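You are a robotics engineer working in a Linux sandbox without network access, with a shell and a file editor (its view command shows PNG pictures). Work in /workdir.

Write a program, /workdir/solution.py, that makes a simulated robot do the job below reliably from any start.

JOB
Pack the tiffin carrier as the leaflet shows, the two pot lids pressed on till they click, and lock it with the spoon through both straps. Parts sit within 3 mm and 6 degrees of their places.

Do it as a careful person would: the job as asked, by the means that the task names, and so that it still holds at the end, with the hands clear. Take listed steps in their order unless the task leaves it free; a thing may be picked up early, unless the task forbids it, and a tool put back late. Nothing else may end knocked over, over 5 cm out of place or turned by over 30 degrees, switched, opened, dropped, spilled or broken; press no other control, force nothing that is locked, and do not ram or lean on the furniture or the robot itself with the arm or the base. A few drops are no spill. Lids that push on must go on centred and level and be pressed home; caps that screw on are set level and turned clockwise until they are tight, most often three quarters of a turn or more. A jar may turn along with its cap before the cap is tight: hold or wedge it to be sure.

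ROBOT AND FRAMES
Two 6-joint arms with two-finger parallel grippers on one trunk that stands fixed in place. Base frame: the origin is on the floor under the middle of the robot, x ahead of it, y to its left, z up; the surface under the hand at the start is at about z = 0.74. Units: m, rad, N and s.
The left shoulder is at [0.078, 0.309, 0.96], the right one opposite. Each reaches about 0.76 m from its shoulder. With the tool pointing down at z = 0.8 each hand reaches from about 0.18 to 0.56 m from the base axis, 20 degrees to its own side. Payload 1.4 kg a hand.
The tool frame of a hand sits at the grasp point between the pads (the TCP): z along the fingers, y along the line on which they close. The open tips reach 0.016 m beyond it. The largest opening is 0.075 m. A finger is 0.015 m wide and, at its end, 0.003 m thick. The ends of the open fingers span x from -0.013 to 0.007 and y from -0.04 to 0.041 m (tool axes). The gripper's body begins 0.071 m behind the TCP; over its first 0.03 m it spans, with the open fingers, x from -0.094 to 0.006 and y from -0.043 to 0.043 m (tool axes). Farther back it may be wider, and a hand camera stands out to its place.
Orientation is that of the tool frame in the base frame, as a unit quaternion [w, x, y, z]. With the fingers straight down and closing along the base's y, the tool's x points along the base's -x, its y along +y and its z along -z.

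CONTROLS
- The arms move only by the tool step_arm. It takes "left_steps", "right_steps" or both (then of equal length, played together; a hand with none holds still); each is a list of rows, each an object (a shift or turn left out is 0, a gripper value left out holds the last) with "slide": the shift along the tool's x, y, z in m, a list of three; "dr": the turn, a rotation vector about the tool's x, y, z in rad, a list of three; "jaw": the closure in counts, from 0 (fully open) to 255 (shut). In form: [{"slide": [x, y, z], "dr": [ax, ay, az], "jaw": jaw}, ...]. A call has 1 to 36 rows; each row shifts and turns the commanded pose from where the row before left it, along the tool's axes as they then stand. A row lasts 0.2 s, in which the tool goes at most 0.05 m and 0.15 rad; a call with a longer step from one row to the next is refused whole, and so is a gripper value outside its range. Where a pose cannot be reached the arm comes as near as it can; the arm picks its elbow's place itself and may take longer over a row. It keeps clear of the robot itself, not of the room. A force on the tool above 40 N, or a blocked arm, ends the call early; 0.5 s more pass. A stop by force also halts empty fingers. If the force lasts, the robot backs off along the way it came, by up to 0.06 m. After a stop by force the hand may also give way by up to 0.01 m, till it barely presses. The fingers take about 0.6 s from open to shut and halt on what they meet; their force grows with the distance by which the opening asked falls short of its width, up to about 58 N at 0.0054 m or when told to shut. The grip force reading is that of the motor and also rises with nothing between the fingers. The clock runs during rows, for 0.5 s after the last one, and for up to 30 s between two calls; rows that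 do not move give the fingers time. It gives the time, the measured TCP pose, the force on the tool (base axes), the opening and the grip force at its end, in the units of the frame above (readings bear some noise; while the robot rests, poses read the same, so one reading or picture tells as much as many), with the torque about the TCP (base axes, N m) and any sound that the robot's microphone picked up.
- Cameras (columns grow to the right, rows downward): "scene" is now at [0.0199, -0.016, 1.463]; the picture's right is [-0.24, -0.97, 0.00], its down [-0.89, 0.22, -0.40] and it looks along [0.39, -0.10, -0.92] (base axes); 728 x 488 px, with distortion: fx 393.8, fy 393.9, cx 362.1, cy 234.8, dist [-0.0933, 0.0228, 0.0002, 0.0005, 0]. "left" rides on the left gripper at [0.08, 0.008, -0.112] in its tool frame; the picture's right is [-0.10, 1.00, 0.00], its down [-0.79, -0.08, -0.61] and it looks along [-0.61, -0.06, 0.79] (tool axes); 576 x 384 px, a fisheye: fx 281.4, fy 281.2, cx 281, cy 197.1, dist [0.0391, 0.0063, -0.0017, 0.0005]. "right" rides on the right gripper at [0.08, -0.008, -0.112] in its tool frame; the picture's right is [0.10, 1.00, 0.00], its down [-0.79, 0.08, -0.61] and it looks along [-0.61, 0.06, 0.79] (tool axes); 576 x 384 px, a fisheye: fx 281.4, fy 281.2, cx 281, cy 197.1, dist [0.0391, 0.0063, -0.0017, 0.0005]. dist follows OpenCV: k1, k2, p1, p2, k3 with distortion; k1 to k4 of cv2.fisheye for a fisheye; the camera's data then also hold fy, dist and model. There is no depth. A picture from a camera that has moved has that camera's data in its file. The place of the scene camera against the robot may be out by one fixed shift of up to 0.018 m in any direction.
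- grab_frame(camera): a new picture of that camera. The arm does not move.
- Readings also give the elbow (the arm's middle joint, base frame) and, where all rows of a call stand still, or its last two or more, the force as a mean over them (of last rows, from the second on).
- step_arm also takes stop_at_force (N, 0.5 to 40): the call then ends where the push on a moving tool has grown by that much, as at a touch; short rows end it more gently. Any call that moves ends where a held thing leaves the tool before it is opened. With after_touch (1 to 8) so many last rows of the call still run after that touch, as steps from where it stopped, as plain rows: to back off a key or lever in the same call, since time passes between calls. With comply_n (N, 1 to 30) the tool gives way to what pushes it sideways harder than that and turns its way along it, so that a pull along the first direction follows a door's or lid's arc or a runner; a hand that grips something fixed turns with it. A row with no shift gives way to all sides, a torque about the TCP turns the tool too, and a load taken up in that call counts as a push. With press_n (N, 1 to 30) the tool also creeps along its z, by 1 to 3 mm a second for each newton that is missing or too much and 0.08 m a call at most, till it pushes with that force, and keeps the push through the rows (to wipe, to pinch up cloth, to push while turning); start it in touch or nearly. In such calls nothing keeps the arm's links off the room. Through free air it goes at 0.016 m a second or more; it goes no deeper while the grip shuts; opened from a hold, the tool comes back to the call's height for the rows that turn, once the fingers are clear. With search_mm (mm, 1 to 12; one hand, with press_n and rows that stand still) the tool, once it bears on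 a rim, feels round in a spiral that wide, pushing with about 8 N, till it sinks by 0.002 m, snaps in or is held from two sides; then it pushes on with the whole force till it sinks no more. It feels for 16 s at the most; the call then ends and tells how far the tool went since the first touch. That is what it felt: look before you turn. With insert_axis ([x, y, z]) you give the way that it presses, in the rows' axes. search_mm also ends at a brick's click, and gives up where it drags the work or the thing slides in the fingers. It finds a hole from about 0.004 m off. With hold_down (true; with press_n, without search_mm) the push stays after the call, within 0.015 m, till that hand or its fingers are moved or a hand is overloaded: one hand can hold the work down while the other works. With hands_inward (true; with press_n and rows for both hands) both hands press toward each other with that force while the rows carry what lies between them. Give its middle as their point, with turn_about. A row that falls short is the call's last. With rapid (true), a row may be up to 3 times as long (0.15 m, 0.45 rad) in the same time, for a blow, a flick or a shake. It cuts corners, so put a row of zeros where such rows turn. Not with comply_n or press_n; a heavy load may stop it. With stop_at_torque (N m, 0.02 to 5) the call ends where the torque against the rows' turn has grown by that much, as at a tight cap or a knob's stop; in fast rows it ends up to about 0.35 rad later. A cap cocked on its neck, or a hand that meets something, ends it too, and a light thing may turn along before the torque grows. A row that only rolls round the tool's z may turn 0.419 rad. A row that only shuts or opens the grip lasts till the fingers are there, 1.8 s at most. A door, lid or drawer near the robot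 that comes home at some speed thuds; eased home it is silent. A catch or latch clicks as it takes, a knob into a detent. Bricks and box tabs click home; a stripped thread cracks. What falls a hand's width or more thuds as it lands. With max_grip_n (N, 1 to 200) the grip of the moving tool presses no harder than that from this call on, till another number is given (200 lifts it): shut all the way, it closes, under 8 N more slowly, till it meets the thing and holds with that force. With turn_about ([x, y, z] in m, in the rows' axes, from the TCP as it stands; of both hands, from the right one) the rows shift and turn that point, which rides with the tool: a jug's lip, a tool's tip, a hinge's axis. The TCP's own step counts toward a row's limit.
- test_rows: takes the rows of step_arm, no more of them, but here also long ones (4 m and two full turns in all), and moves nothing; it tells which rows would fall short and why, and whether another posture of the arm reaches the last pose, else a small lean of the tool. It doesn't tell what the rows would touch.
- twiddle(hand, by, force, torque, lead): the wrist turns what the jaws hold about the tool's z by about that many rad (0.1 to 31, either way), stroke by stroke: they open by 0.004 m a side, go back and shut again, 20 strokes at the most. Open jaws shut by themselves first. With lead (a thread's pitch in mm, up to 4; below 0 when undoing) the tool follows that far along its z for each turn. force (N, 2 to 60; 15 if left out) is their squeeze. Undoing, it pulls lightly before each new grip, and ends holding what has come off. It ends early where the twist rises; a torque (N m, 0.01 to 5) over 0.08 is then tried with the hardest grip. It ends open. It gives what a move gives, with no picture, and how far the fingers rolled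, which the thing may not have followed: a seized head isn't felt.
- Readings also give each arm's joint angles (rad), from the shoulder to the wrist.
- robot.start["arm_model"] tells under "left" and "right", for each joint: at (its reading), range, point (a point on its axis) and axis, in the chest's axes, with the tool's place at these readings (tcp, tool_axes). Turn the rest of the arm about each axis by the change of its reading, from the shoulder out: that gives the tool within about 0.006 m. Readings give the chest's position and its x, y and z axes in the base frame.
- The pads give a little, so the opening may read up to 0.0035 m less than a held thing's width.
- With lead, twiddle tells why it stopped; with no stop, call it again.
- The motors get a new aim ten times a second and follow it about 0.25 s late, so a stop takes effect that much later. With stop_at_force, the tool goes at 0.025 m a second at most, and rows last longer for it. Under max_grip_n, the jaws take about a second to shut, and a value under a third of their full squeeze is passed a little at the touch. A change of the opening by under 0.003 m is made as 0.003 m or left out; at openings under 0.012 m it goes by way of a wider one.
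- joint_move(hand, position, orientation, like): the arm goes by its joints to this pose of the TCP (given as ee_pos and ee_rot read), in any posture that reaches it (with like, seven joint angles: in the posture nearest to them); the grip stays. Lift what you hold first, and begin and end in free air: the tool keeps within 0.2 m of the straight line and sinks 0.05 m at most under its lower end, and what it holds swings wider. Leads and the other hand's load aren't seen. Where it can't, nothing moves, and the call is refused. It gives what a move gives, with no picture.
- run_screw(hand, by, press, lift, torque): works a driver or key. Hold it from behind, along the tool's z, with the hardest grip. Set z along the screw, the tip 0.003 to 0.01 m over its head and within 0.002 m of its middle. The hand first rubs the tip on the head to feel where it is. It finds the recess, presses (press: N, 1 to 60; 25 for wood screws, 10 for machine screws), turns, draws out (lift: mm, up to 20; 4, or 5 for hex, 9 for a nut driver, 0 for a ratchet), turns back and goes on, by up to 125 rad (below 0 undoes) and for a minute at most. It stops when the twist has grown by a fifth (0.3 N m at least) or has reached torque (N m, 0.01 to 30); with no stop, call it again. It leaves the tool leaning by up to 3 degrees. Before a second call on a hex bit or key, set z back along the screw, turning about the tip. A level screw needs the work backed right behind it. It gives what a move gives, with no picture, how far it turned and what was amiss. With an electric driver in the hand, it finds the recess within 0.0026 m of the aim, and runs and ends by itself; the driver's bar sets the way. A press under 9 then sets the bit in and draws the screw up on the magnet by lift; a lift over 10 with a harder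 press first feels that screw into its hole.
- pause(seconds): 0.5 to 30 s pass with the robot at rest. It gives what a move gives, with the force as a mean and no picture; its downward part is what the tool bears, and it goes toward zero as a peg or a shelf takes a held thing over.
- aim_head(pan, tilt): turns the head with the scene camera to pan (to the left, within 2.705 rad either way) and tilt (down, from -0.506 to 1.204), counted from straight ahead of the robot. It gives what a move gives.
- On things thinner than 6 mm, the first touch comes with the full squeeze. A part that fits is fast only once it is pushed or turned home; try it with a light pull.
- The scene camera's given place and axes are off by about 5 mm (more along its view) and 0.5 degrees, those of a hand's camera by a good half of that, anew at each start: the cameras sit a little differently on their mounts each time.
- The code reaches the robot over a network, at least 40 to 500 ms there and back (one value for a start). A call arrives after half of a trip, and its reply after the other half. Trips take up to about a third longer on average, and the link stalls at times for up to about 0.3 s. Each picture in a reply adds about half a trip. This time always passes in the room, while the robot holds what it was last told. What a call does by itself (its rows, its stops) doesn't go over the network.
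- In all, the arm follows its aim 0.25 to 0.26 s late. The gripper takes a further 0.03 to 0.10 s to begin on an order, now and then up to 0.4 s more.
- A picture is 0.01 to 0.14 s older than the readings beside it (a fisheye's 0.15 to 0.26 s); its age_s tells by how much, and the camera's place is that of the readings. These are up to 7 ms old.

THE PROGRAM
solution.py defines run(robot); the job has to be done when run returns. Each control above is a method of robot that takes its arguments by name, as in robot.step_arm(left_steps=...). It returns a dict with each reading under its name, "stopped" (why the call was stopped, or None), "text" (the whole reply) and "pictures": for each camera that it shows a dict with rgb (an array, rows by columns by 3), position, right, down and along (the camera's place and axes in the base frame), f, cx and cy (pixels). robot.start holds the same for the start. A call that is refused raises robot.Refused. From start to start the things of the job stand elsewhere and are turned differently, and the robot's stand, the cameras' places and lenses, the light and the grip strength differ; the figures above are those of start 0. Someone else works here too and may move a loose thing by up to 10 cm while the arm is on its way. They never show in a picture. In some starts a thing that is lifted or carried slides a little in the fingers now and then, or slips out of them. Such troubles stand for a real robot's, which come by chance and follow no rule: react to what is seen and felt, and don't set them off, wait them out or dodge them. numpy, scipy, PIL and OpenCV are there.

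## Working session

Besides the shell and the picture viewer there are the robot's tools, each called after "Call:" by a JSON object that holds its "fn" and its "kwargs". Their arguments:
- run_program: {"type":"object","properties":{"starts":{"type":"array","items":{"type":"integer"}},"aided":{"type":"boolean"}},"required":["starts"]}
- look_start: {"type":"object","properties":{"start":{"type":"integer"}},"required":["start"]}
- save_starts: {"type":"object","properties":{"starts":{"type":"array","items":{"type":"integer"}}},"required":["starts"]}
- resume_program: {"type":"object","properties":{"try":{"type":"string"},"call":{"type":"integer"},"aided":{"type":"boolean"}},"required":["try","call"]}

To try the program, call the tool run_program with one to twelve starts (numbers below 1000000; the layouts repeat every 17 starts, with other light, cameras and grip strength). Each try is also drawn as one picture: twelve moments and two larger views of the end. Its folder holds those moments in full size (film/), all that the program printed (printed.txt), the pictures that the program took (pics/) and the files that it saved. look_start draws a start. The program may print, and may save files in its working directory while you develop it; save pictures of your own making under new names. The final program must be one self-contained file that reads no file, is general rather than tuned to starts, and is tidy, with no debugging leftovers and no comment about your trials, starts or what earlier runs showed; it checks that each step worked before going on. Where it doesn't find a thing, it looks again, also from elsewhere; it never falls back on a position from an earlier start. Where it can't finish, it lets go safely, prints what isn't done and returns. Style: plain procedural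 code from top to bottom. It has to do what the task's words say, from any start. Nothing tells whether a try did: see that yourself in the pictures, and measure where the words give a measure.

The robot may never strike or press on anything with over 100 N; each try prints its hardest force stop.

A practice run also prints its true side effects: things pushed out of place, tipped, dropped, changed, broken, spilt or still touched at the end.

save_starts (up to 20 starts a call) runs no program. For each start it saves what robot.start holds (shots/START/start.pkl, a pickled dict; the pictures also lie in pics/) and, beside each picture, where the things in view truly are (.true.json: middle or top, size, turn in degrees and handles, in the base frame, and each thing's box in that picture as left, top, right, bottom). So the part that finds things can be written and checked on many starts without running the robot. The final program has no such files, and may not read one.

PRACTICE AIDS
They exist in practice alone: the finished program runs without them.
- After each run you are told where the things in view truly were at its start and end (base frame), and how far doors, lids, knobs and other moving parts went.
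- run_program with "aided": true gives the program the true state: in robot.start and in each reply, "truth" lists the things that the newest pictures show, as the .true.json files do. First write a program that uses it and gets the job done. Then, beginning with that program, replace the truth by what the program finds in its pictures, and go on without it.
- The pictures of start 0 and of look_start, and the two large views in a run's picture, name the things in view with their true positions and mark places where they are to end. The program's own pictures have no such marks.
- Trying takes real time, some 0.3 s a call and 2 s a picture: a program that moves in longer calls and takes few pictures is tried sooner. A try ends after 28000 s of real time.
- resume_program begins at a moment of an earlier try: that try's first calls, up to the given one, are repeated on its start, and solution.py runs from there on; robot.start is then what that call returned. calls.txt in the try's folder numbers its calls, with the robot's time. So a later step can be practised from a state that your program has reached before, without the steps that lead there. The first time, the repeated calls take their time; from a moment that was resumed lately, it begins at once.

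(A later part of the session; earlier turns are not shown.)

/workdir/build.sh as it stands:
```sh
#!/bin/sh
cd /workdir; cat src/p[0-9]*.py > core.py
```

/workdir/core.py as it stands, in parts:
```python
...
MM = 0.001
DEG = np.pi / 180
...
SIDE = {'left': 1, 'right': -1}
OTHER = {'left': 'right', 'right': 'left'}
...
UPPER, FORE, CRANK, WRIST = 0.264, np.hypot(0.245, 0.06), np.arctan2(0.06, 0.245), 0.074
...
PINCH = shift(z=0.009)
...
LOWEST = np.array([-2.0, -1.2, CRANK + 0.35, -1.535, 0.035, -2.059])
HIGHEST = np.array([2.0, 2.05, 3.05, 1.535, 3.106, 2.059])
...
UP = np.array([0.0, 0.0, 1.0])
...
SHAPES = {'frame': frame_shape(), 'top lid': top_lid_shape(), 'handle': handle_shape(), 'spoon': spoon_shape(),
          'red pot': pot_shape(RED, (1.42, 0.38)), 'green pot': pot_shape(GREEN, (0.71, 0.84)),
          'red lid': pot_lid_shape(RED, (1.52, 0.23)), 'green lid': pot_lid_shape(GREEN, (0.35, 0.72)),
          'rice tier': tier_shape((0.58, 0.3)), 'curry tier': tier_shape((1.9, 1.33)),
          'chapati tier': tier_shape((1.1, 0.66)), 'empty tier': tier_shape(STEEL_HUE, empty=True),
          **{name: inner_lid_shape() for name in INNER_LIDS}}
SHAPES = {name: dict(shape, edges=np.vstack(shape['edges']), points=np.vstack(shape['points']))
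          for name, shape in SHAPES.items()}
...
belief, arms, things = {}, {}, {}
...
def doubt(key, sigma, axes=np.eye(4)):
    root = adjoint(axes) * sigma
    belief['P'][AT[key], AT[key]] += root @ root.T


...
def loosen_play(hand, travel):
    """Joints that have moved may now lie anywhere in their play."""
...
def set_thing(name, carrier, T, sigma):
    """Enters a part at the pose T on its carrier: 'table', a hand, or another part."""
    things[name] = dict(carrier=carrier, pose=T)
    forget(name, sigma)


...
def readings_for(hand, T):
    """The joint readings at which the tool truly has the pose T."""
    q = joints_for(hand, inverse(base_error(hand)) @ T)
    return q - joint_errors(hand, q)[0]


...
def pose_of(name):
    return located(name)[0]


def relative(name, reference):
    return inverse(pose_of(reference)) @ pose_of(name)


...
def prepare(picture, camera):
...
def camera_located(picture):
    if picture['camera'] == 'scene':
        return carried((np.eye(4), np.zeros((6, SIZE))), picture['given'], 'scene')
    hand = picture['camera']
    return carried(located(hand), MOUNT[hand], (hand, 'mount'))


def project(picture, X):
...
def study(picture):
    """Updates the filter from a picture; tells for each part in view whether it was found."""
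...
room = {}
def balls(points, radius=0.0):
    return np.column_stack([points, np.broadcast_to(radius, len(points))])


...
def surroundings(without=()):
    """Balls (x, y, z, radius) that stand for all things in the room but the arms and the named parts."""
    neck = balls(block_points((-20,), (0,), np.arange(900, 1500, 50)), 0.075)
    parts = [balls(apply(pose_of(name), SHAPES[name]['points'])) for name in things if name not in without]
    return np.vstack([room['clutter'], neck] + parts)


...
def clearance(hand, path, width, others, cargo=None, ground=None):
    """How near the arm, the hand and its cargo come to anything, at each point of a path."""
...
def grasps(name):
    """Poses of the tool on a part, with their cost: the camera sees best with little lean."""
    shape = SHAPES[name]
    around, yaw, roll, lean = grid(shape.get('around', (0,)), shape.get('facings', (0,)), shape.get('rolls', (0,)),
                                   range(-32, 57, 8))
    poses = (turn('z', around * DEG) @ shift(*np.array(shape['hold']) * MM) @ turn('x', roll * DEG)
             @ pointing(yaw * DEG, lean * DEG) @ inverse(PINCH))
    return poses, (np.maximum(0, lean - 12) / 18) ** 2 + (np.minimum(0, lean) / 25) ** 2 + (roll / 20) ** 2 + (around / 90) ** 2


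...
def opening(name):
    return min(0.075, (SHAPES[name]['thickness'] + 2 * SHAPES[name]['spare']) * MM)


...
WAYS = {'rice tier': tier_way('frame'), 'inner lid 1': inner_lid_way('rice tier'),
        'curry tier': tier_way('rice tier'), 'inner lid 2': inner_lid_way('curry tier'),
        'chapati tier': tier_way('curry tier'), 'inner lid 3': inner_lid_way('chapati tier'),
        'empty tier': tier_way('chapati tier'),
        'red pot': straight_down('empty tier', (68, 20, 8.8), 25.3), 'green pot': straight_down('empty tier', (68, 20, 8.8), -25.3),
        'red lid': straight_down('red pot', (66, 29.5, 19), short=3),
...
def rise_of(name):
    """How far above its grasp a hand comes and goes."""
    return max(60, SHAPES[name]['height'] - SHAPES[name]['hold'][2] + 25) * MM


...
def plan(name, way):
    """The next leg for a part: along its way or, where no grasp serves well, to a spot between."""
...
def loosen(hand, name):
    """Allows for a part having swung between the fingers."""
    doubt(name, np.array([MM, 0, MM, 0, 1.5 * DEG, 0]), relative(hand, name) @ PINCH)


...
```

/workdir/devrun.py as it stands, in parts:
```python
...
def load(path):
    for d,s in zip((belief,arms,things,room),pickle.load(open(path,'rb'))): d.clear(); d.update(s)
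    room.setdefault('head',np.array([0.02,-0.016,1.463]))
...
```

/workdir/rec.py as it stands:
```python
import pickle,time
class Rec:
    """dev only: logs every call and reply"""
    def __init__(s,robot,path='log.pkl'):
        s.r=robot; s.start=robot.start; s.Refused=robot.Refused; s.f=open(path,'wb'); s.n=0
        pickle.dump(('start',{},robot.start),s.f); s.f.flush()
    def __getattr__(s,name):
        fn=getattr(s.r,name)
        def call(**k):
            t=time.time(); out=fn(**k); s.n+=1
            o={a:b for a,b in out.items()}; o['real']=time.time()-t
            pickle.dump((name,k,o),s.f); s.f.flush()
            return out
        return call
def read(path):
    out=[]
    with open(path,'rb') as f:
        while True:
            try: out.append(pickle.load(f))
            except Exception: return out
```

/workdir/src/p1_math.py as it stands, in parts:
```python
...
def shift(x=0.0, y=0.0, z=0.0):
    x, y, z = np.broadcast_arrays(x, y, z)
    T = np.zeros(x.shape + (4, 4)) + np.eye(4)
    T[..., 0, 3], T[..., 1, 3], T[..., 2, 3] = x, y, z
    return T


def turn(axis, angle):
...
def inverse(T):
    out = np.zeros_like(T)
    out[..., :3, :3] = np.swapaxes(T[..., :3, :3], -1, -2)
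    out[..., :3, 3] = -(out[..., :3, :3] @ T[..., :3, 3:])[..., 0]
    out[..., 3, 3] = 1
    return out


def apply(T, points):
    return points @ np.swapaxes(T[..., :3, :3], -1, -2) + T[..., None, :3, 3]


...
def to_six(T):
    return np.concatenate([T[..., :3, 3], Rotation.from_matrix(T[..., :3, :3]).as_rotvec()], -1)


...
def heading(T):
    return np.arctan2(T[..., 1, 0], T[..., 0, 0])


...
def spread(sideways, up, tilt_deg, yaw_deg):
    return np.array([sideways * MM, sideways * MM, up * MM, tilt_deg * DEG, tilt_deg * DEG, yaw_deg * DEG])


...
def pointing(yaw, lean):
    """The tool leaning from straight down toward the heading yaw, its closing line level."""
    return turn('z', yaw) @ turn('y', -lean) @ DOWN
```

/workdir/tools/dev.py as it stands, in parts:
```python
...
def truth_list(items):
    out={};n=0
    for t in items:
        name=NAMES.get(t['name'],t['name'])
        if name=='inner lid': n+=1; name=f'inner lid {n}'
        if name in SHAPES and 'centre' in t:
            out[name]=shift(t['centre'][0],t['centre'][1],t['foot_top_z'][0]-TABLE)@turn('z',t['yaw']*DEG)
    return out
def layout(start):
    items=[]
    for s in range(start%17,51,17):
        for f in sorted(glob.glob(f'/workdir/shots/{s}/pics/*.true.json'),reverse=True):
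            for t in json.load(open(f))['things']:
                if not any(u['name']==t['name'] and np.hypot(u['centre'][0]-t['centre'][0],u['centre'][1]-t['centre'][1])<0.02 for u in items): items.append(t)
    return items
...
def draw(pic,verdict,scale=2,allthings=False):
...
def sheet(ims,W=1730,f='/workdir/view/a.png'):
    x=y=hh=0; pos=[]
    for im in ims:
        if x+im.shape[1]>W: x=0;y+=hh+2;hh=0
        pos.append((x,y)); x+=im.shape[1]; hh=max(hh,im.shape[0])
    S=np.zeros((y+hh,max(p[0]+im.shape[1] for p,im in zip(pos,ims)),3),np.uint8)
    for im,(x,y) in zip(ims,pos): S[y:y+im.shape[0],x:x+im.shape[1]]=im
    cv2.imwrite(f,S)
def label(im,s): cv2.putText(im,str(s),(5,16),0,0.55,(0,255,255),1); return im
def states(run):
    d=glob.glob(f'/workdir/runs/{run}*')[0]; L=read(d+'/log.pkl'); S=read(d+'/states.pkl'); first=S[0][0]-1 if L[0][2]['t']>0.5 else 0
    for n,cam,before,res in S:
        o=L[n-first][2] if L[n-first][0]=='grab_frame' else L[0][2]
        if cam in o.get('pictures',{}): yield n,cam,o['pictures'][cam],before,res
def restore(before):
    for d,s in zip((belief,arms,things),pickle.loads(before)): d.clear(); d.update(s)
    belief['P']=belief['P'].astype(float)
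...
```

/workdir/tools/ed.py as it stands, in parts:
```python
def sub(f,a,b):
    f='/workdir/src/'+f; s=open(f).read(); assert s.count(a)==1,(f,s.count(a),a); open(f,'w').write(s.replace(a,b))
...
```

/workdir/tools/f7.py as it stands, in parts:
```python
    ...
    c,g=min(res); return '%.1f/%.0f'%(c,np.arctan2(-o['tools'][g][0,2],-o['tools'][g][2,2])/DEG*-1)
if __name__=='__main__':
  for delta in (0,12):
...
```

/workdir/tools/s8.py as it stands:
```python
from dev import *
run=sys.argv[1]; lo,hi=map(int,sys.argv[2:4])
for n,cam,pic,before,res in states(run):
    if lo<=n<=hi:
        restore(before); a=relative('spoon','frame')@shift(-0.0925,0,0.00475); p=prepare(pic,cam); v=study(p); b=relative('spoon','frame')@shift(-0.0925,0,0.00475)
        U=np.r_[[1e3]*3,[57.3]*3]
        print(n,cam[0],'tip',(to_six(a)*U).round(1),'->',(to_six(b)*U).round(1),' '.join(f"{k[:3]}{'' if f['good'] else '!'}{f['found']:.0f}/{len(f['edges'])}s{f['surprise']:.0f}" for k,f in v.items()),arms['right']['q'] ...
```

```bash
cd /workdir/tools; export OMP_NUM_THREADS=1; cat > o1.py <<'E'
from dev import *
for lay in range(17):
    T=truth_list(layout(lay))
    print(lay,' '.join(f"{n[:3]}{n[-1]}({t[0,3]*1e3:.0f},{t[1,3]*1e3:.0f}{',%.0f'%(heading(t)/DEG) if n in ('spoon','frame','handle') else ''})" for n,t in T.items() if n in ('spoon','red pot','green pot','frame','handle','top lid','red lid','green lid')))
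E
python o1.py; python n3.py
```

```text
0 frae(441,-110,-86) gret(399,351) redt(668,288) topd(269,-502) hane(314,-90,-87) spon(534,-476,-72) gred(220,36) redd(197,-39)
1 frae(391,5,-90) gret(465,425) redt(632,327) topd(359,-447) hane(281,5,-88) spon(501,-385,-91) gred(193,-183) redd(197,-21)
2 frae(508,-58,-177) gret(408,405) topd(400,-553) hane(377,-58,-96) spon(580,-391,-91) gred(313,26) redd(318,-319)
3 frae(459,4,-87) gret(700,353) redt(634,461) topd(453,-486) hane(586,-65,-97) spon(553,-370,-91) gred(308,36) redd(264,-31)
4 frae(465,-51,-91) gret(653,272) redt(746,332) topd(474,-508) hane(364,-74,-96) spon(595,-414,-88) gred(253,-51) redd(264,-130)
5 frae(510,-100,-90) gret(566,329) redt(711,227) topd(404,-591) hane(381,-97,-85) spon(582,-446,-119) gred(304,-48) redd(301,-122)
6 frae(409,-2,-98) gret(616,330) redt(618,426) topd(317,-489) hane(261,-25,-92) spon(514,-363,-79) gred(347,-126) redd(529,-39)
7 frae(546,-228,-4) gret(447,324) redt(540,376) topd(300,-542) hane(400,-108,109) spon(564,-433,-86) gred(240,-71) redd(529,-62)
8 frae(426,-100,99) gret(609,324) redt(411,170) topd(392,-621) hane(310,-113,-103) spon(529,-466,-102) gred(232,-114) redd(249,-316)
9 frae(419,-148,-90) gret(224,107) redt(649,165) topd(391,-619) hane(298,-141,-84) spon(535,-496,-73) gred(244,-12) redd(197,-145)
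10 frae(408,2,-94) gret(610,276) redt(424,427) topd(276,-432) hane(297,-66,-87) spon(516,-320,-92) gred(536,-20) redd(212,-23)
11 frae(423,-101,176) gret(601,186) redt(506,391) topd(418,-600) hane(322,-107,-89) spon(558,-462,-91) gred(220,-71) redd(218,-150)
12 frae(424,-160,-97) gret(197,211) redt(473,321) topd(328,-618) hane(284,-147,-99) spon(526,-502,-107) gred(231,-442) redd(541,-199)
13 frae(455,-102,-94) gret(427,311) redt(637,324) topd(371,-550) hane(337,-93,-94) spon(597,-457,-94) gred(283,51) redd(268,-213)
14 frae(397,-20,-92) gret(626,331) redt(651,516) topd(412,-442) hane(295,0,-90) spon(556,-321,-83) gred(237,14) redd(190,-63)
15 frae(410,-107,-89) gret(405,313) redt(478,368) topd(466,-548) hane(268,-71,-94) spon(624,-439,-126) gred(241,-380) redd(211,-206)
16 frae(466,-149,-91) gret(658,303) redt(597,316) topd(397,-667) hane(335,-146,-100) spon(569,-463,-98) gred(262,-111) redd(594,-153)
2 red pot [0.75 0.28 0.74] 0.0
   44 [80.   -0.01 -0.01 -0.01 27.09 27.09]
   47 [80.   -0.01 -0.01 -0.01 20.17 20.17]
   50 [ 0.    0.35  0.4   0.41 18.16  4.99]
   53 [ 0.    0.53  0.56  0.56 10.07  4.99]
   56 [0.   0.67 0.68 0.68 1.98 1.98]
   59 [ 0.    0.77  0.78  0.77 -6.11 -6.11]
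   62 [  0.     0.86   0.86   0.84 -14.18 -14.18]
4 red pot [0.75 0.33 0.74] 6.0
   44 [80.   -0.01 -0.01 -0.01 26.94 26.94]
   47 [80.   -0.01 -0.01 -0.01 20.04 20.04]
   50 [ 0.    0.36  0.41  0.42 18.16  4.99]
   53 [ 0.    0.54  0.57  0.57 10.07  4.99]
   56 [0.   0.67 0.69 0.68 1.98 1.98]
   59 [ 0.    0.77  0.78  0.77 -6.11 -6.11]
   62 [  0.     0.86   0.86   0.85 -14.18 -14.18]
7 inner lid 3 [ 0.71 -0.37  0.74] 177.0
   36 [260.    -0.01  -0.01  -0.01  39.14  38.28]
   40 [180.     0.34   0.41   0.44   4.94   9.6 ]
   44 [180.     0.6    0.64   0.65   7.59   9.6 ]
   48 [180.     0.78   0.8    0.8   13.51   9.6 ]
   52 [180.     0.91   0.93   0.92   2.76   2.76]
   56 [180.     1.02   1.03   1.02  -8.03  -8.03]
16 top lid [ 0.4  -0.67  0.74] 119.0
   -8 [310.     0.94   0.98   1.01 -92.68 -92.67]
   0 [ 310.      0.82    0.87    0.91 -109.98 -109.97]
   8 [ 310.      0.66    0.73    0.77 -125.67 -125.66]
   16 [190.     0.89   0.94   0.98 -95.51 -95.5 ]
   24 [190.     1.16   1.21   1.23 -85.37 -85.36]
   32 [190.     1.39   1.43   1.45 -75.52 -75.51]
4 spoon [ 0.59 -0.41  0.75] -88.0
   -40 [180.     0.71   0.72   0.71 -23.5   -5.38]
   -30 [180.     0.68   0.71   0.72 -21.76   6.43]
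   -20 [180.     0.62   0.67   0.69 -18.97   6.42]
   -10 [180.     0.5    0.57   0.6  -18.12   6.42]
   0 [180.     0.26   0.38   0.44  -4.25   6.43]
   10 [180.    -0.01  -0.01  -0.01  22.38   5.12]
   20 [ 0.    0.28  0.39  0.46 19.79  6.42]
   30 [ 0.    0.53  0.6   0.64 -7.24  6.41]
   40 [  0.     0.66   0.71   0.74 -14.58   6.41]
13 spoon [ 0.6  -0.46  0.75] -94.0
   -40 [180.     0.5    0.52   0.5  -43.59  -5.38]
   -30 [180.     0.49   0.52   0.53 -42.41   6.44]
   -20 [180.     0.42   0.48   0.51 -37.21   6.43]
   -10 [180.     0.25   0.36   0.41  -8.72   6.43]
   0 [ 0.   -0.01 -0.01 -0.01 30.06  1.6 ]
   10 [180.    -0.01  -0.01  -0.01   2.34   0.3 ]
   20 [ 0.   -0.01 -0.01  0.2  27.4   6.43]
   30 [ 0.    0.29  0.4   0.46 17.91  6.42]
   40 [  0.     0.47   0.54   0.57 -13.52   6.42]
14 spoon [ 0.56 -0.32  0.75] -83.0
   -40 [180.     1.05   1.06   1.06 -13.78  -5.38]
   -30 [180.     1.07   1.09   1.09 -13.5    6.43]
   -20 [180.     1.05   1.08   1.1  -14.05   6.41]
   -10 [180.     1.01   1.05   1.07 -15.38   6.41]
   0 [180.     0.94   0.99   1.02 -16.73   6.41]
   10 [  0.     0.83   0.88   0.92 -21.02   6.41]
   20 [  0.     0.94   0.99   1.02 -18.7    6.4 ]
   30 [  0.     1.02   1.07   1.09 -15.69   6.4 ]
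   40 [  0.     1.07   1.11   1.13 -12.83   6.4 ]
15 spoon [ 0.62 -0.44  0.75] -126.0
   -40 [  0.     0.58   0.59   0.59 -27.03 -27.02]
   -30 [ 0.    0.61  0.64  0.65 -6.07 -6.06]
   -20 [ 0.    0.6   0.64  0.67 18.06  6.43]
   -10 [0.   0.54 0.6  0.64 9.48 6.42]
   0 [ 0.    0.42  0.51  0.56 -5.91  6.42]
   10 [180.     0.13   0.31   0.39  -4.71   6.43]
   20 [180.     0.43   0.52   0.57   3.11   6.41]
   30 [180.     0.56   0.63   0.67   4.7    6.41]
   40 [180.     0.63   0.68   0.71  10.     6.41]
```

```bash
cd /workdir/tools; export OMP_NUM_THREADS=1; cat ed.py; python - <<'E'
from ed import *
sub('p4_plan','range(-32, 57, 8))','(*range(-32, 41, 8), 46, 50, 53))')
E
cd ..; ./build.sh; grep "checkpoint errand" runs/023_start64/trace.txt | tail -12; grep -n "^=====" runs/023_start64/trace.txt | tail -12
```

```text
def sub(f,a,b):
    f='/workdir/src/'+f; s=open(f).read(); assert s.count(a)==1,(f,s.count(a),a); open(f,'w').write(s.replace(a,b))
def between(f,a,z,b):
    """replaces from a up to (not including) z"""
    f='/workdir/src/'+f; s=open(f).read(); assert s.count(a)==1,(f,s.count(a),a); i=s.index(a); j=s.index(z,i+1) if z else len(s); open(f,'w').write(s[:i]+b+s[j:])
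 == checkpoint errand at call 328
 == checkpoint errand at call 334
 == checkpoint errand at call 359
 == checkpoint errand at call 397
 == checkpoint errand at call 422
 == checkpoint errand at call 457
 == checkpoint errand at call 481
 == checkpoint errand at call 514
 == checkpoint errand at call 554
 == checkpoint errand at call 583
 == checkpoint errand at call 626
 == checkpoint errand at call 656
431:===== inner lid 3 right 0.4 lean 16 [-2.5  0.  20.7] chapati tier [ 421.5 -142.3]
440:===== inner lid 3 right 0.3 lean 16 [-2.5  0.  20.7] chapati tier [ 421.6 -142.2]
477:===== empty tier right 0.6 lean 24 [-15.1  53.2  50.2] chapati tier [ 421.8 -142.1]
533:===== red pot left 1.6 lean 32 [-4.8  0.  29.6] table [260. -70.]
565:===== red pot right 1.0 lean 0 [ 0.  0. 31.] empty tier [ 436.1 -161.7]
609:===== green pot left 0.3 lean 8 [-1.3  0.  30.9] table [270. -30.]
641:===== green pot right 0.9 lean 0 [ 0.  0. 31.] empty tier [ 406.  -121.2]
683:===== red lid right 1.1 lean 8 [ 1.3  0.  18.9] red pot [ 436.8 -161.2]
735:===== green lid right 1.1 lean 0 [ 0.  0. 19.] green pot [ 406.  -120.9]
777:===== top lid right 0.1 lean 16 [-2.5  0.  27.2] empty tier [ 421.9 -140.9]
837:===== handle right 0.4 lean 20 [-2.5  1.8 47.5] frame [ 421.2 -142.1]
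879:===== spoon right 2.4 lean 8 [71.5 -1.3 10.9] frame [ 410.2 -150.7]Traceback (most recent call last):
  File "<stdin>", line 2, in <module>
  File "/workdir/tools/ed.py", line 2, in sub
    f='/workdir/src/'+f; s=open(f).read(); assert s.count(a)==1,(f,s.count(a),a); open(f,'w').write(s.replace(a,b))
                           ~~~~^^^
FileNotFoundError: [Errno 2] No such file or directory: '/workdir/src/p4_plan'
```

Call:
{"fn": "look_start", "kwargs": {"start": 13}}

```text
t: 0.0
left_ee_pos: [0.2838, 0.4335, 0.9833]
left_ee_rot: [0.003, -0.004, 1.0, 0.003]
left_force: [0.0, 0.4, 0.2]
left_moment: [-0.01, 0.0, -0.01]
left_gripper_width: 0.0751
left_grasp_force: 0.1
left_joint angles: [-0.463, 0.096, 0.0, 1.71, 1.328, 1.573, -0.456]
left_elbow: [0.101, 0.3201, 1.2229]
right_ee_pos: [0.2386, -0.4868, 0.9828]
right_ee_rot: [-0.004, 0.001, 1.0, -0.005]
right_force: [-0.8, 0.0, -0.3]
right_moment: [-0.03, 0.05, 0.0]
right_gripper_width: 0.0751
right_grasp_force: 0.0
right_joint angles: [-0.691, 0.07, 0.0, 1.744, 1.328, 1.583, -0.689]
right_elbow: [0.09, -0.324, 1.2228]
chest position: [0.0001, -0.0001, 0.9601]
chest axes: [[1.0, 0.0, 0.0], [0.0, 1.0, 0.0], [0.0, 0.0, 1.0]]
head pan, tilt: [-0.054, 0.922]
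pictures: runs/025_start13/pics/000_scene.png, runs/025_start13/pics/000_right.png, runs/025_start13/pics/000_left.png
```

View /workdir/runs/025_start13/pics/000_scene.png

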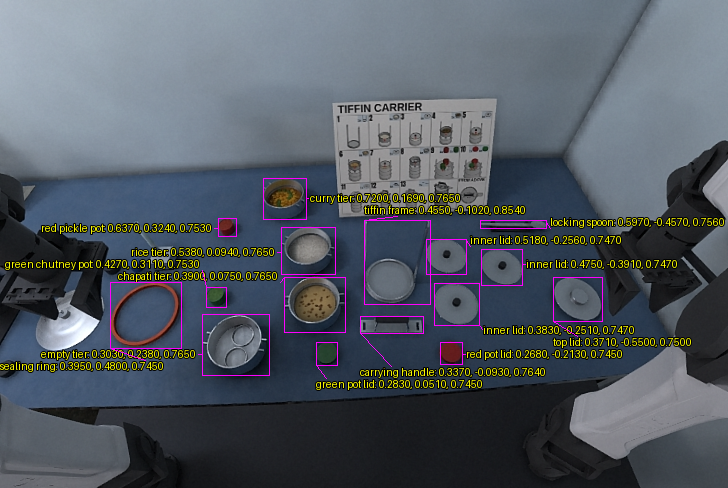

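```bash
cd /workdir/tools; export OMP_NUM_THREADS=1; sed -i "s#f='/workdir/src/'+f;#f='/workdir/src/'+f.replace('.py','')+'.py';#" ed.py; python - <<'E'
from ed import *
sub('p4_plan','range(-32, 57, 8))','(*range(-32, 41, 8), 46, 50, 53))')
E
cd ..; ./build.sh; grep "checkpoint errand" runs/023_start64/trace.txt | tail -3; sed -n 870,900p runs/023_start64/trace.txt | cut -c1-170
```

```text
 == checkpoint errand at call 583
 == checkpoint errand at call 626
 == checkpoint errand at call 656
   m[652] t=1174 r rows 3 miss [0 -1 -2 -3 -2 -7] bias [3 -7 7 -3 2 2] w 30.0 F [1.2 1.1 2.3]
   m[653] t=1177 r rows 9 miss [-1 5 -3 0 -0 -2] bias [3 -7 7 -3 2 2] w 30.0 F [-3.3 -2.2 -3.0]
   p[654] right topd:0.90/0 hane:0.66/5 frae:0.77/1
  left[654] handle @frame 0,207: [-1.1 -1.1 -2.7 -0.3 -1.6 0.2] +-[0.4 0.2 0.9 0.2 0.5]
   m[655] t=1180 r rows 12 miss [-1 7 -12 3 -2 -0] bias [3 -8 7 -3 1 2] w 30.0 F [-3.5 -2.0 -2.2]
   p[656] right topd:0.86/1 hane:0.49/3 frae!:0.60/1
  left[656] handle @frame 0,207: [-1.0 -1.0 -2.4 -0.3 -1.3 0.1] +-[0.3 0.2 0.6 0.2 0.3]
 == checkpoint errand at call 656
   p[657] scene topd:0.64/3 hane:0.57/2 frae:0.82/1
===== spoon right 2.4 lean 8 [71.5 -1.3 10.9] frame [ 410.2 -150.7]
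   m[658] t=1188 r rows 32 miss [-0 14 -24 15 -6 9] bias [3 -10 9 -4 1 1] w 41.0 F [-6.9 3.4 -0.2]
   p[659] right spon:1.00/27
   m[660] t=1190 r rows 9 miss [0 23 -25 11 -2 9] bias [2 -9 9 -4 1 1] w 41.0 F [1.0 -0.7 0.3]
   p[661] right spon:1.00/13 frae!:0.42/3
   m[662] t=1192 r rows 3 miss [-1 -0 -36 29 -1 2] bias [2 -8 8 -3 1 1] w 41.0 F [1.7 -0.3 -0.6]
   m[663] t=1193 r rows 4 miss [0 5 -31 10 -4 2] bias [2 -8 7 -3 1 1] w 41.0 F [0.8 -1.6 0.2]
   m[664] t=1195 r rows 3 miss [-1 -1 -23 9 -3 2] bias [2 -7 7 -3 1 1] w 41.0 F [-5.5 2.2 0.1]
   p[665] right spon:1.00/10
   m[666] t=1196 r rows 3 miss [0 5 -19 6 -2 3] bias [2 -6 6 -3 1 1] w 41.0 F [1.1 0.6 -0.2]
   m[667] t=1197 r rows 3 miss [0 2 -20 17 -2 2] bias [2 -6 6 -2 1 1] w 41.0 F [-2.4 0.9 0.9]
   m[668] t=1198 r rows 3 miss [-0 2 -27 10 -2 2] bias [1 -5 5 -2 1 1] w 41.0 F [-5.4 2.2 0.3]
   p[669] right spon:1.00/8 frae!:0.05/0
   m[670] t=1200 r rows 3 miss [1 9 -35 15 1 2] bias [1 -5 5 -2 1 1] w 41.0 F [-5.3 2.3 0.5]
   m[671] t=1201 r rows 3 miss [-0 13 -41 26 -2 2] bias [1 -5 4 -2 1 1] w 41.0 F [-0.3 0.3 1.6]
   m[672] t=1202 r rows 3 miss [-2 0 -20 5 -3 -0] bias [1 -4 4 -2 1 1] w 41.0 F [-1.6 0.3 0.5]
   p[673] right spon:1.00/16
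   m[674] t=1205 r rows 11 miss [-3 25 -24 12 -6 0] bias [1 -4 4 -2 1 1] w 41.0 F [0.5 -0.1 -0.3]
   p[675] right spon:1.00/15
   m[676] t=1207 r rows 3 miss [1 -3 -36 21 3 4] bias [1 -4 3 -1 0 1] w 41.0 F [-4.7 2.2 -0.2]
   m[677] t=1208 r rows 4 miss [1 18 -18 9 -2 -0] bias [1 -3 3 -1 0 1] w 41.0 F [3.3 -1.9 -0.1]
   m[678] t=1210 r rows 3 miss [1 -9 -18 10 3 0] bias [1 -3 3 -1 0 0] w 41.0 F [-5.0 2.0 1.0]
```

```bash
cd /workdir/tools; export OMP_NUM_THREADS=1; ls -d ../runs/*; cat > n4.py <<'E'
import sys; sys.path.insert(0,'/workdir')
from devrun import *
np.set_printoptions(precision=2)
for run in sys.argv[1:]:
    cks=sorted(glob.glob(f'/workdir/runs/{run}/ck_*.pkl'),key=lambda f:int(f.split('_')[-1][:-4])); load(cks[0])
    name='spoon'; T=pose_of(name); print(run,T[:3,3],heading(T)/DEG,'wall',room['wall']); h='right'; sh=SHAPES[name]
    for n in list(things):
        if n!=name: things.pop(n)
    others=surroundings((name,)); own=balls(apply(T,sh['points']))
    for lean in range(-40,49,8):
        out=[]
        for yaw in (0,180):
          best=[]
          for roll in (-8,8):
            G=T@shift(*np.array(sh['hold'])*MM)@turn('x',roll*DEG)@pointing(yaw*DEG,lean*DEG)@inverse(PINCH)
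            q=readings_for(h,shift(z=np.array([0.06,0.03,0]))@G); b=q[:,2]-CRANK
            if np.delete(np.minimum(q-LOWEST,HIGHEST-q),2,1).min()>0.03: best.append((b.min(),yaw,*b,clearance(h,q,opening(name),others).min()*1e3,clearance(h,q[-1:],opening(name),own)[0]*1e3))
          if best and max(best)[0]>0.4: out.append(np.array(max(best)[1:]))
        if out: print('  ',lean,*out)
E
python n4.py 023_start64 014_start32 023_start56
```

```text
../runs/002_start1
../runs/003_start12
../runs/004_start12
../runs/005_start12
../runs/005_start29
../runs/006_start12
../runs/009_start12
../runs/010_start12
../runs/011_start0
../runs/011_start15
../runs/012_start12
../runs/012_start15
../runs/013_start12
../runs/013_start15
../runs/014_start19
../runs/014_start21
../runs/014_start23
../runs/014_start27
../runs/014_start28
../runs/014_start32
../runs/015_start23
../runs/015_start32
../runs/016_start23
../runs/017_start32
../runs/018_start32
../runs/019_start32
../runs/020_start32
../runs/021_start32
../runs/022_start32
../runs/023_start52
../runs/023_start54
../runs/023_start56
../runs/023_start58
../runs/023_start61
../runs/023_start64
../runs/024_start52
../runs/025_start13
023_start64 [ 0.58 -0.47  0.75] -94.65522993888223 wall -0.7399999999999999
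   -40 [180.     0.76   0.78   0.77 -30.77  -5.45]
   -32 [180.     0.75   0.78   0.78  -5.4    6.18]
   -24 [180.     0.72   0.76   0.77   5.62   6.15]
   -16 [180.     0.66   0.71   0.74   5.93   6.12]
   -8 [180.     0.57   0.63   0.67   5.91   6.11]
   0 [180.     0.43   0.51   0.56   6.29   6.12]
   24 [ 0.    0.52  0.59  0.64 10.5   6.11]
   32 [0.   0.65 0.7  0.74 9.02 6.11]
   40 [0.   0.73 0.78 0.81 7.15 6.12]
   48 [0.   0.8  0.83 0.85 6.28 0.12]Traceback (most recent call last):
  File "/workdir/tools/n4.py", line 5, in <module>
    cks=sorted(glob.glob(f'/workdir/runs/{run}/ck_*.pkl'),key=lambda f:int(f.split('_')[-1][:-4])); load(cks[0])
                                                                                                         ~~~^^^
IndexError: list index out of range
```

```bash
cd /workdir/tools; export OMP_NUM_THREADS=1; cat > n5.py <<'E'
import sys; sys.path.insert(0,'/workdir')
from devrun import *
load('/workdir/runs/023_start64/ck_656.pkl')
T0=things['spoon']['pose'].copy(); c0=room['clutter'].copy()
for dx in (0,0.01,0.02,0.03):
    load('/workdir/runs/023_start64/ck_656.pkl')
    things['spoon']['pose']=shift(dx,0,0)@T0; room['clutter']=c0+(dx,0,0,0)
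    for k in range(3):
        t=time.time()
        try: leg=plan('spoon',WAYS['spoon'])
        except Trouble as e: print(dx,e); break
        h=leg['hand']; q=readings_for(h,shift(z=np.array([rise_of('spoon'),0]))@leg['start']@leg['grasp']); b=(q[:,2]-CRANK).min()
        G=leg['grasp']; print(dx,h,f"c{leg['cost']:.1f} l{np.arctan2(*((G[:3,:3].T@UP)[[0,2]]*-1))/DEG:.0f} b{b:.2f} toolx {G[0,0]:.2f}",leg['way'][-1]['reference'],leg['end'][:2,3]*1e3,heading(leg['end'])/DEG,f'{time.time()-t:.1f}s')
        if leg['way'] is WAYS['spoon']: break
        set_thing('spoon','table',leg['way'][-1]['pose'],0.001)
E
python n5.py
```

```text
0 right c5.0 l-8 b0.61 toolx 0.99 frame [ 409.1 -151.4] -144.09527635749393 0.1s
0.01 right c7.6 l-8 b0.48 toolx 0.99 frame [ 409.1 -151.4] -144.09527635749393 3.7s
0.02 right c7.3 l-24 b0.51 toolx 0.91 table [290. -20.] -120.00000000000001 4.5s
0.02 right c0.7 l16 b2.03 toolx 0.96 frame [ 409.1 -151.4] -144.09527635749393 0.6s
0.03 right c10.4 l46 b0.44 toolx -0.69 table [280.  60.] -30.00000000000003 4.2s
0.03 right c0.9 l16 b1.16 toolx 0.96 frame [ 409.1 -151.4] -144.09527635749393 0.6s
```

```bash
cd /workdir/tools; export OMP_NUM_THREADS=1; cat z2.py; python s8.py 023_start56 780 800; python z2.py 023_start56 235,258,345,322 790 b x7; cp ../view/a.png ../view/b.png;  python z2.py 023_start56 235,258,345,322 790 o x7; python - <<'E'
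import cv2,numpy as np
a=cv2.imread('/workdir/view/a.png'); b=cv2.imread('/workdir/view/b.png'); cv2.imwrite('/workdir/view/a.png',np.hstack([b,a]))
E
```

```text
from dev import *
# z2.py run x0,y0,x1,y1 calls... : crops (in the upright picture), bare and with fits
run=sys.argv[1]; box=list(map(int,sys.argv[2].split(','))); calls=[int(a) for a in sys.argv[3:] if a[0] not in 'xbo']; sc=([float(a[1:]) for a in sys.argv[3:] if a[0]=='x']+[3])[0]; ims=[]
for n,cam,pic,before,res in states(run):
    if n in calls:
        restore(before); p=prepare(pic,cam); v=study(p)
        for vv in ([{}] if 'b' in sys.argv or 'o' in sys.argv else [])+([] if 'o' in sys.argv else [v]):
            q=dict(p); q.pop('clear'); im=draw(q,vv,sc)[int(box[1]*sc):int(box[3]*sc),int(box[0]*sc):int(box[2]*sc)]
            ims.append(label(im.copy(),n))
sheet(ims)
780 s tip [ 65.    1.1 213.9   0.    1.   -0.4] -> [ 65.4   2.9 213.1   0.1   0.8  -0.9] han65/95s0 top58/75s0 spo45/50s4 fra72/119s0 
781 r tip [ 65.4   2.9 213.1   0.1   0.8  -0.9] -> [ 65.4   2.8 213.2  -0.    0.8  -0.9] spo48/53s1 fra!3/17s1 
786 l tip [ 64.8  -0.4 214.    0.4   0.9   0. ] -> [ 64.4  -0.2 213.7   0.1   0.8   0.1] han54/88s0 top49/77s1 fra45/78s0 spo67/78s1 [-0.08 -0.57  2.29  1.2   1.62 -0.34]
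787 s tip [ 64.4  -0.2 213.7   0.1   0.8   0.1] -> [ 65.    0.9 213.2   0.2   0.7  -0.2] han62/96s0 top59/74s0 spo43/49s2 fra72/119s0 
788 r tip [ 65.    0.9 213.2   0.2   0.7  -0.2] -> [ 65.    0.8 213.3   0.1   0.7  -0.2] spo48/53s0 fra!5/21s0 
790 l tip [ 65.    0.  213.2   0.2   0.7   0.1] -> [ 64.6   0.3 212.8   0.    0.5   0.1] han53/88s0 top50/77s1 fra!42/78s0 spo65/78s1 [-0.07 -0.57  2.29  1.2   1.62 -0.34]
791 s tip [ 64.6   0.3 212.8   0.    0.5   0.1] -> [ 64.7   0.8 212.7   0.1   0.5  -0.1] han64/96s0 top60/74s0 spo44/49s1 fra69/119s0 
792 r tip [ 64.7   0.8 212.7   0.1   0.5  -0.1] -> [ 64.8   0.7 212.8   0.    0.5  -0.1] spo45/53s1 fra!4/21s0 
795 l tip [ 66.4  -0.6 210.1   0.   -0.3   0.1] -> [ 64.4  -0.3 214.1  -0.2   1.1   0.4] han56/90s1 top54/77s1 fra!35/78s0 spo64/78s3 [-0.07 -0.56  2.29  1.21  1.63 -0.34]
796 s tip [ 64.4  -0.3 214.1  -0.2   1.1   0.4] -> [ 64.9   1.  213.5  -0.1   0.9  -0.1] han64/95s0 top56/75s0 spo43/48s2 fra71/119s0 
797 r tip [ 64.9   1.  213.5  -0.1   0.9  -0.1] -> [ 65.    1.1 213.4   0.1   0.9  -0.1] spo46/53s1 fra!3/18s0 
800 l tip [ 65.    0.4 214.5   0.2   1.2   0.1] -> [ 64.9   0.5 214.5  -0.1   1.2   0.1] han53/89s0 top53/77s1 fra!39/78s0 spo67/79s0 [-0.07 -0.57  2.29  1.21  1.63 -0.34]
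```

View /workdir/view/a.png

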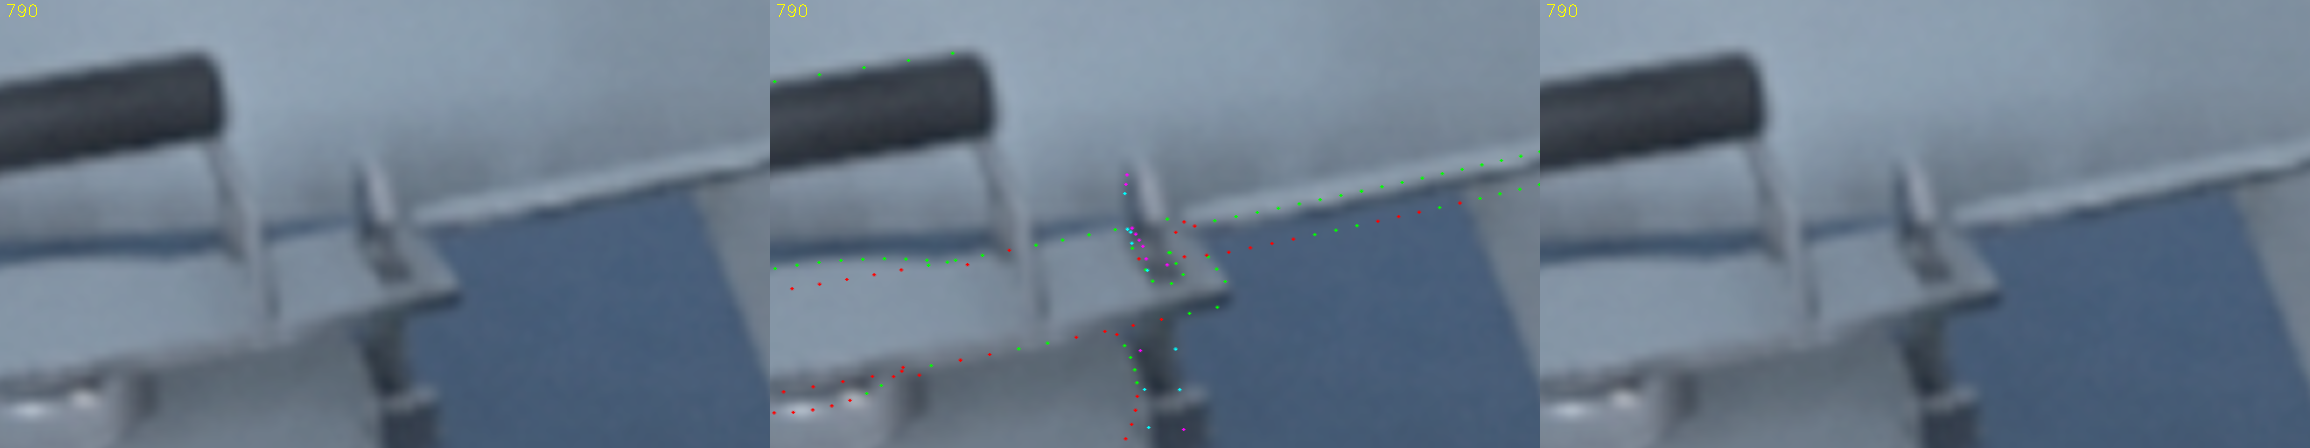

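```bash
cd /workdir/tools; export OMP_NUM_THREADS=1; cat > s10.py <<'E'
"""replays the filter over logged pictures: s10.py RUN lo hi [every]"""
from dev import *
U=np.r_[[1e3]*3,[57.3]*3]
def replay(run,lo,hi,name='spoon'):
    first=True; lastcam=None
    for n,cam,pic,before,res in states(run):
        if not lo<=n<=hi: continue
        b,a,t=pickle.loads(before)
        if first: restore(before); first=False
        else:
            for h in SIDE: loosen_play(h,a[h]['q']-arms[h]['q']); arms[h].update(a[h])
            c=t[name]['carrier']
            if c!=things[name]['carrier']:
                set_thing(name,c,t[name]['pose'],spread(2,1.5,1.5,2))
            if c in SIDE and (n!=last+1):
                doubt(name,SHAPES[name].get('creep',spread(.5,.5,.5,.5)),relative(c,name)@PINCH)
                if name=='spoon': doubt('frame',spread(0.2,0.03,0.05,0.1))
                else: doubt('frame',spread(0.6,0.1,0.2,0.6))
                if cam==OTHER[c] and not seen: loosen(c,name)
        if first is False and n==lo or 'seen' not in dir(): seen=False
        if things[name]['carrier'] in SIDE and cam==OTHER[things[name]['carrier']]: seen=True
        last=n; p=prepare(pic,cam); v=study(p)
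        yield n,cam,p,v
if __name__=='__main__':
    run=sys.argv[1]; lo,hi=map(int,sys.argv[2:4]); show=[int(a) for a in sys.argv[5:]]; ims=[]
    for n,cam,p,v in replay(run,lo,hi):
        b=relative('spoon','frame')@shift(-0.0925,0,0.00475)
        if cam in ('left',) or len(sys.argv)>4 and sys.argv[4]=='a': print(n,cam[0],'tip',(to_six(b)*U).round(1),' '.join(f"{k[:3]}{'' if f['good'] else '!'}{f['found']:.0f}/{len(f['edges'])}s{f['surprise']:.0f}" for k,f in v.items()))
        if n in show:
            q=dict(p); q.pop('clear'); sc=6; uv=project(p,apply(inverse(camera_located(p)[0])@pose_of('frame'),np.array([[0.065,0,0.213]])))[0]
            if cam!='scene': uv=np.array(p['rgb'].shape[1::-1])-1-uv
            x,y=(uv*sc).astype(int); ims+= [label(draw(q,vv,sc)[y-200:y+200,x-420:x+420].copy(),n) for vv in ({},v)]
    if ims: sheet(ims)
E
grep -n "=====\|checkpoint\|BLOCKED" ../runs/023_start56/trace.txt | sed -n '/spoon/,$p' | head -20 | cut -c1-140;  grep -n "=====\|checkpoint\|BLOCKED" ../runs/023_start61/trace.txt | sed -n '/spoon/,$p' | head -24 | cut -c1-140; grep "=====\|checkpoint\|BLOCKED" ../runs/022_start32/trace.txt | head; python s10.py 023_start56 740 800
```

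```text
972:===== spoon right 2.3 lean 9 [72.8 -0.6 10.9] frame [ 414.  -282.8]
1043: == checkpoint spoon_hover at call 792
1046:  BLOCKED[793] spoon @frame 147,208: [7.4 -0.9 -4.5 -0.0 0.0 0.0] +-[0.8 0.8 0.6 0.7 0.3]
1074: == checkpoint spoon_hover at call 819
1077:  BLOCKED[820] spoon @frame 147,210: [7.0 -0.3 -4.4 -0.2 -0.1 0.1] +-[0.7 0.8 0.6 0.7 0.3]
1093: == checkpoint spoon_hover at call 834
1101:  BLOCKED[839] spoon @frame 147,207: [6.7 -2.2 -3.6 -0.3 -2.2 -0.2] +-[1.0 0.9 0.9 0.7 0.4]
1132: == checkpoint spoon_hover at call 868
1135:  BLOCKED[869] spoon @frame 147,208: [7.3 -0.8 -1.8 -0.2 -1.1 0.1] +-[0.7 0.7 0.6 0.7 0.3]
1150: == checkpoint spoon_hover at call 882
1153:  BLOCKED[883] spoon @frame 147,208: [6.5 -0.7 -3.4 -0.1 -1.0 0.1] +-[0.7 0.8 0.6 0.7 0.3]
1165: == checkpoint spoon_hover at call 893
1168:  BLOCKED[894] spoon @frame 147,211: [6.9 -1.6 -3.8 -0.9 -1.5 -0.1] +-[0.9 0.8 0.9 0.7 0.3]
1190: == checkpoint spoon_hover at call 914
1193:  BLOCKED[915] spoon @frame 147,207: [6.5 -0.4 -3.9 -0.0 -0.0 -0.1] +-[0.9 0.7 0.6 0.7 0.3]
1206: == checkpoint spoon_hover at call 926
1209:  BLOCKED[927] spoon @frame 147,210: [7.2 0.1 -3.9 -0.2 -0.1 0.2] +-[0.7 0.7 0.6 0.7 0.3]
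1226: == checkpoint spoon_hover at call 942
1234:  BLOCKED[947] spoon @frame 147,210: [6.4 -3.1 -5.9 -0.8 -2.2 0.2] +-[1.0 0.8 0.8 0.7 0.3]
1252: == checkpoint spoon_hover at call 963
1059:===== spoon right 2.0 lean 16 [74.  -0.6 10.6] frame [320.7 -69. ]
1095:  BLOCKED[828] spoon @frame 157,208: [4.9 0.5 -3.8 0.7 0.1 -0.4] +-[0.5 0.7 0.4 0.5 0.2]
1111:  BLOCKED[840] spoon @frame 157,210: [4.5 -0.4 -3.3 -0.7 -0.9 0.1] +-[0.6 0.7 0.4 0.5 0.2]
1127:  BLOCKED[852] spoon @frame 157,207: [4.3 -0.3 -2.0 -0.5 -0.6 -0.2] +-[0.6 0.7 0.5 0.5 0.2]
1147:  BLOCKED[868] spoon @frame 157,208: [5.6 0.8 -2.8 0.1 0.0 -0.5] +-[0.6 0.7 0.4 0.5 0.2]
1163:  BLOCKED[880] spoon @frame 157,208: [5.4 3.3 -5.9 0.4 -2.3 -1.1] +-[0.7 0.7 0.5 0.6 0.2]
1196: == checkpoint spoon_hover at call 909
1245: == checkpoint spoon_hover at call 941
1248:  BLOCKED[942] spoon @frame 27,211: [11.5 5.2 0.7 1.9 -1.8 0.4] +-[0.9 0.9 0.8 0.7 0.3]
1257: == checkpoint errand at call 952
1261: == checkpoint errand at call 954
1265: == checkpoint errand at call 956
1269: == checkpoint errand at call 958
1273: == checkpoint errand at call 960
1277: == checkpoint errand at call 962
1281: == checkpoint errand at call 964
 == checkpoint errand at call 775
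===== spoon right 1.2 lean 8 [72.8 -0.  10.9] frame [ 361.4 -137.2]
 == checkpoint spoon_hover at call 820
  BLOCKED[822] spoon @frame 147,208: [6.9 -2.2 -2.3 3.2 -1.3 -0.5] +-[0.9 1.1 0.6 0.6 0.3]
 == checkpoint spoon_hover at call 847
  BLOCKED[849] spoon @frame 147,208: [6.6 -2.6 -2.1 -0.5 -1.5 -0.4] +-[0.9 1.0 0.9 0.7 0.3]
 == checkpoint spoon_hover at call 860
  BLOCKED[862] spoon @frame 147,207: [6.8 -1.8 -3.4 1.7 -1.3 -0.3] +-[0.8 1.2 0.6 0.7 0.3]
 == checkpoint spoon_hover at call 885
  BLOCKED[891] spoon @frame 135,208: [8.9 -0.8 -2.5 2.9 -2.9 -0.2] +-[1.1 1.2 0.9 1.3 0.4]
755 l tip [ 86.7  -0.7 210.7  -0.   -1.2  -0.2] top43/76s1 han53/90s1 fra42/75s0 spo64/77s4
759 l tip [ 83.8  -1.2 211.9  -0.1  -1.   -0.2] han58/89s0 top44/77s7 fra48/78s0 spo64/78s6
764 l tip [ 82.9  -0.9 213.4  -0.2  -0.7   0.1] han56/89s1 top47/77s0 fra44/78s0 spo56/78s2
768 l tip [ 82.8  -0.2 215.1   0.1  -0.4   0.4] han52/89s0 top50/77s1 fra!41/78s0 spo67/78s1
772 l tip [ 64.5  -2.6 213.4  -0.4   0.9   0.3] han51/87s0 top49/77s1 fra49/78s1 spo64/78s2
779 l tip [ 65.7   1.4 213.8   0.2   0.9  -0.6] han53/88s0 top51/77s1 fra45/78s1 spo64/78s1
786 l tip [ 65.1   0.1 213.7   0.3   0.8  -0.1] han56/88s0 top48/77s1 fra46/78s0 spo67/78s0
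790 l tip [ 65.2   0.1 213.    0.1   0.5  -0. ] han55/88s0 top50/77s1 fra!43/78s0 spo65/78s0
795 l tip [ 66.3   0.6 213.2  -0.    0.7  -0.2] han59/90s0 top54/77s1 fra!37/78s0 spo62/78s2
800 l tip [ 66.6   0.6 214.1   0.1   0.9  -0.2] han54/88s0 top54/77s2 fra!42/78s0 spo67/78s0
```

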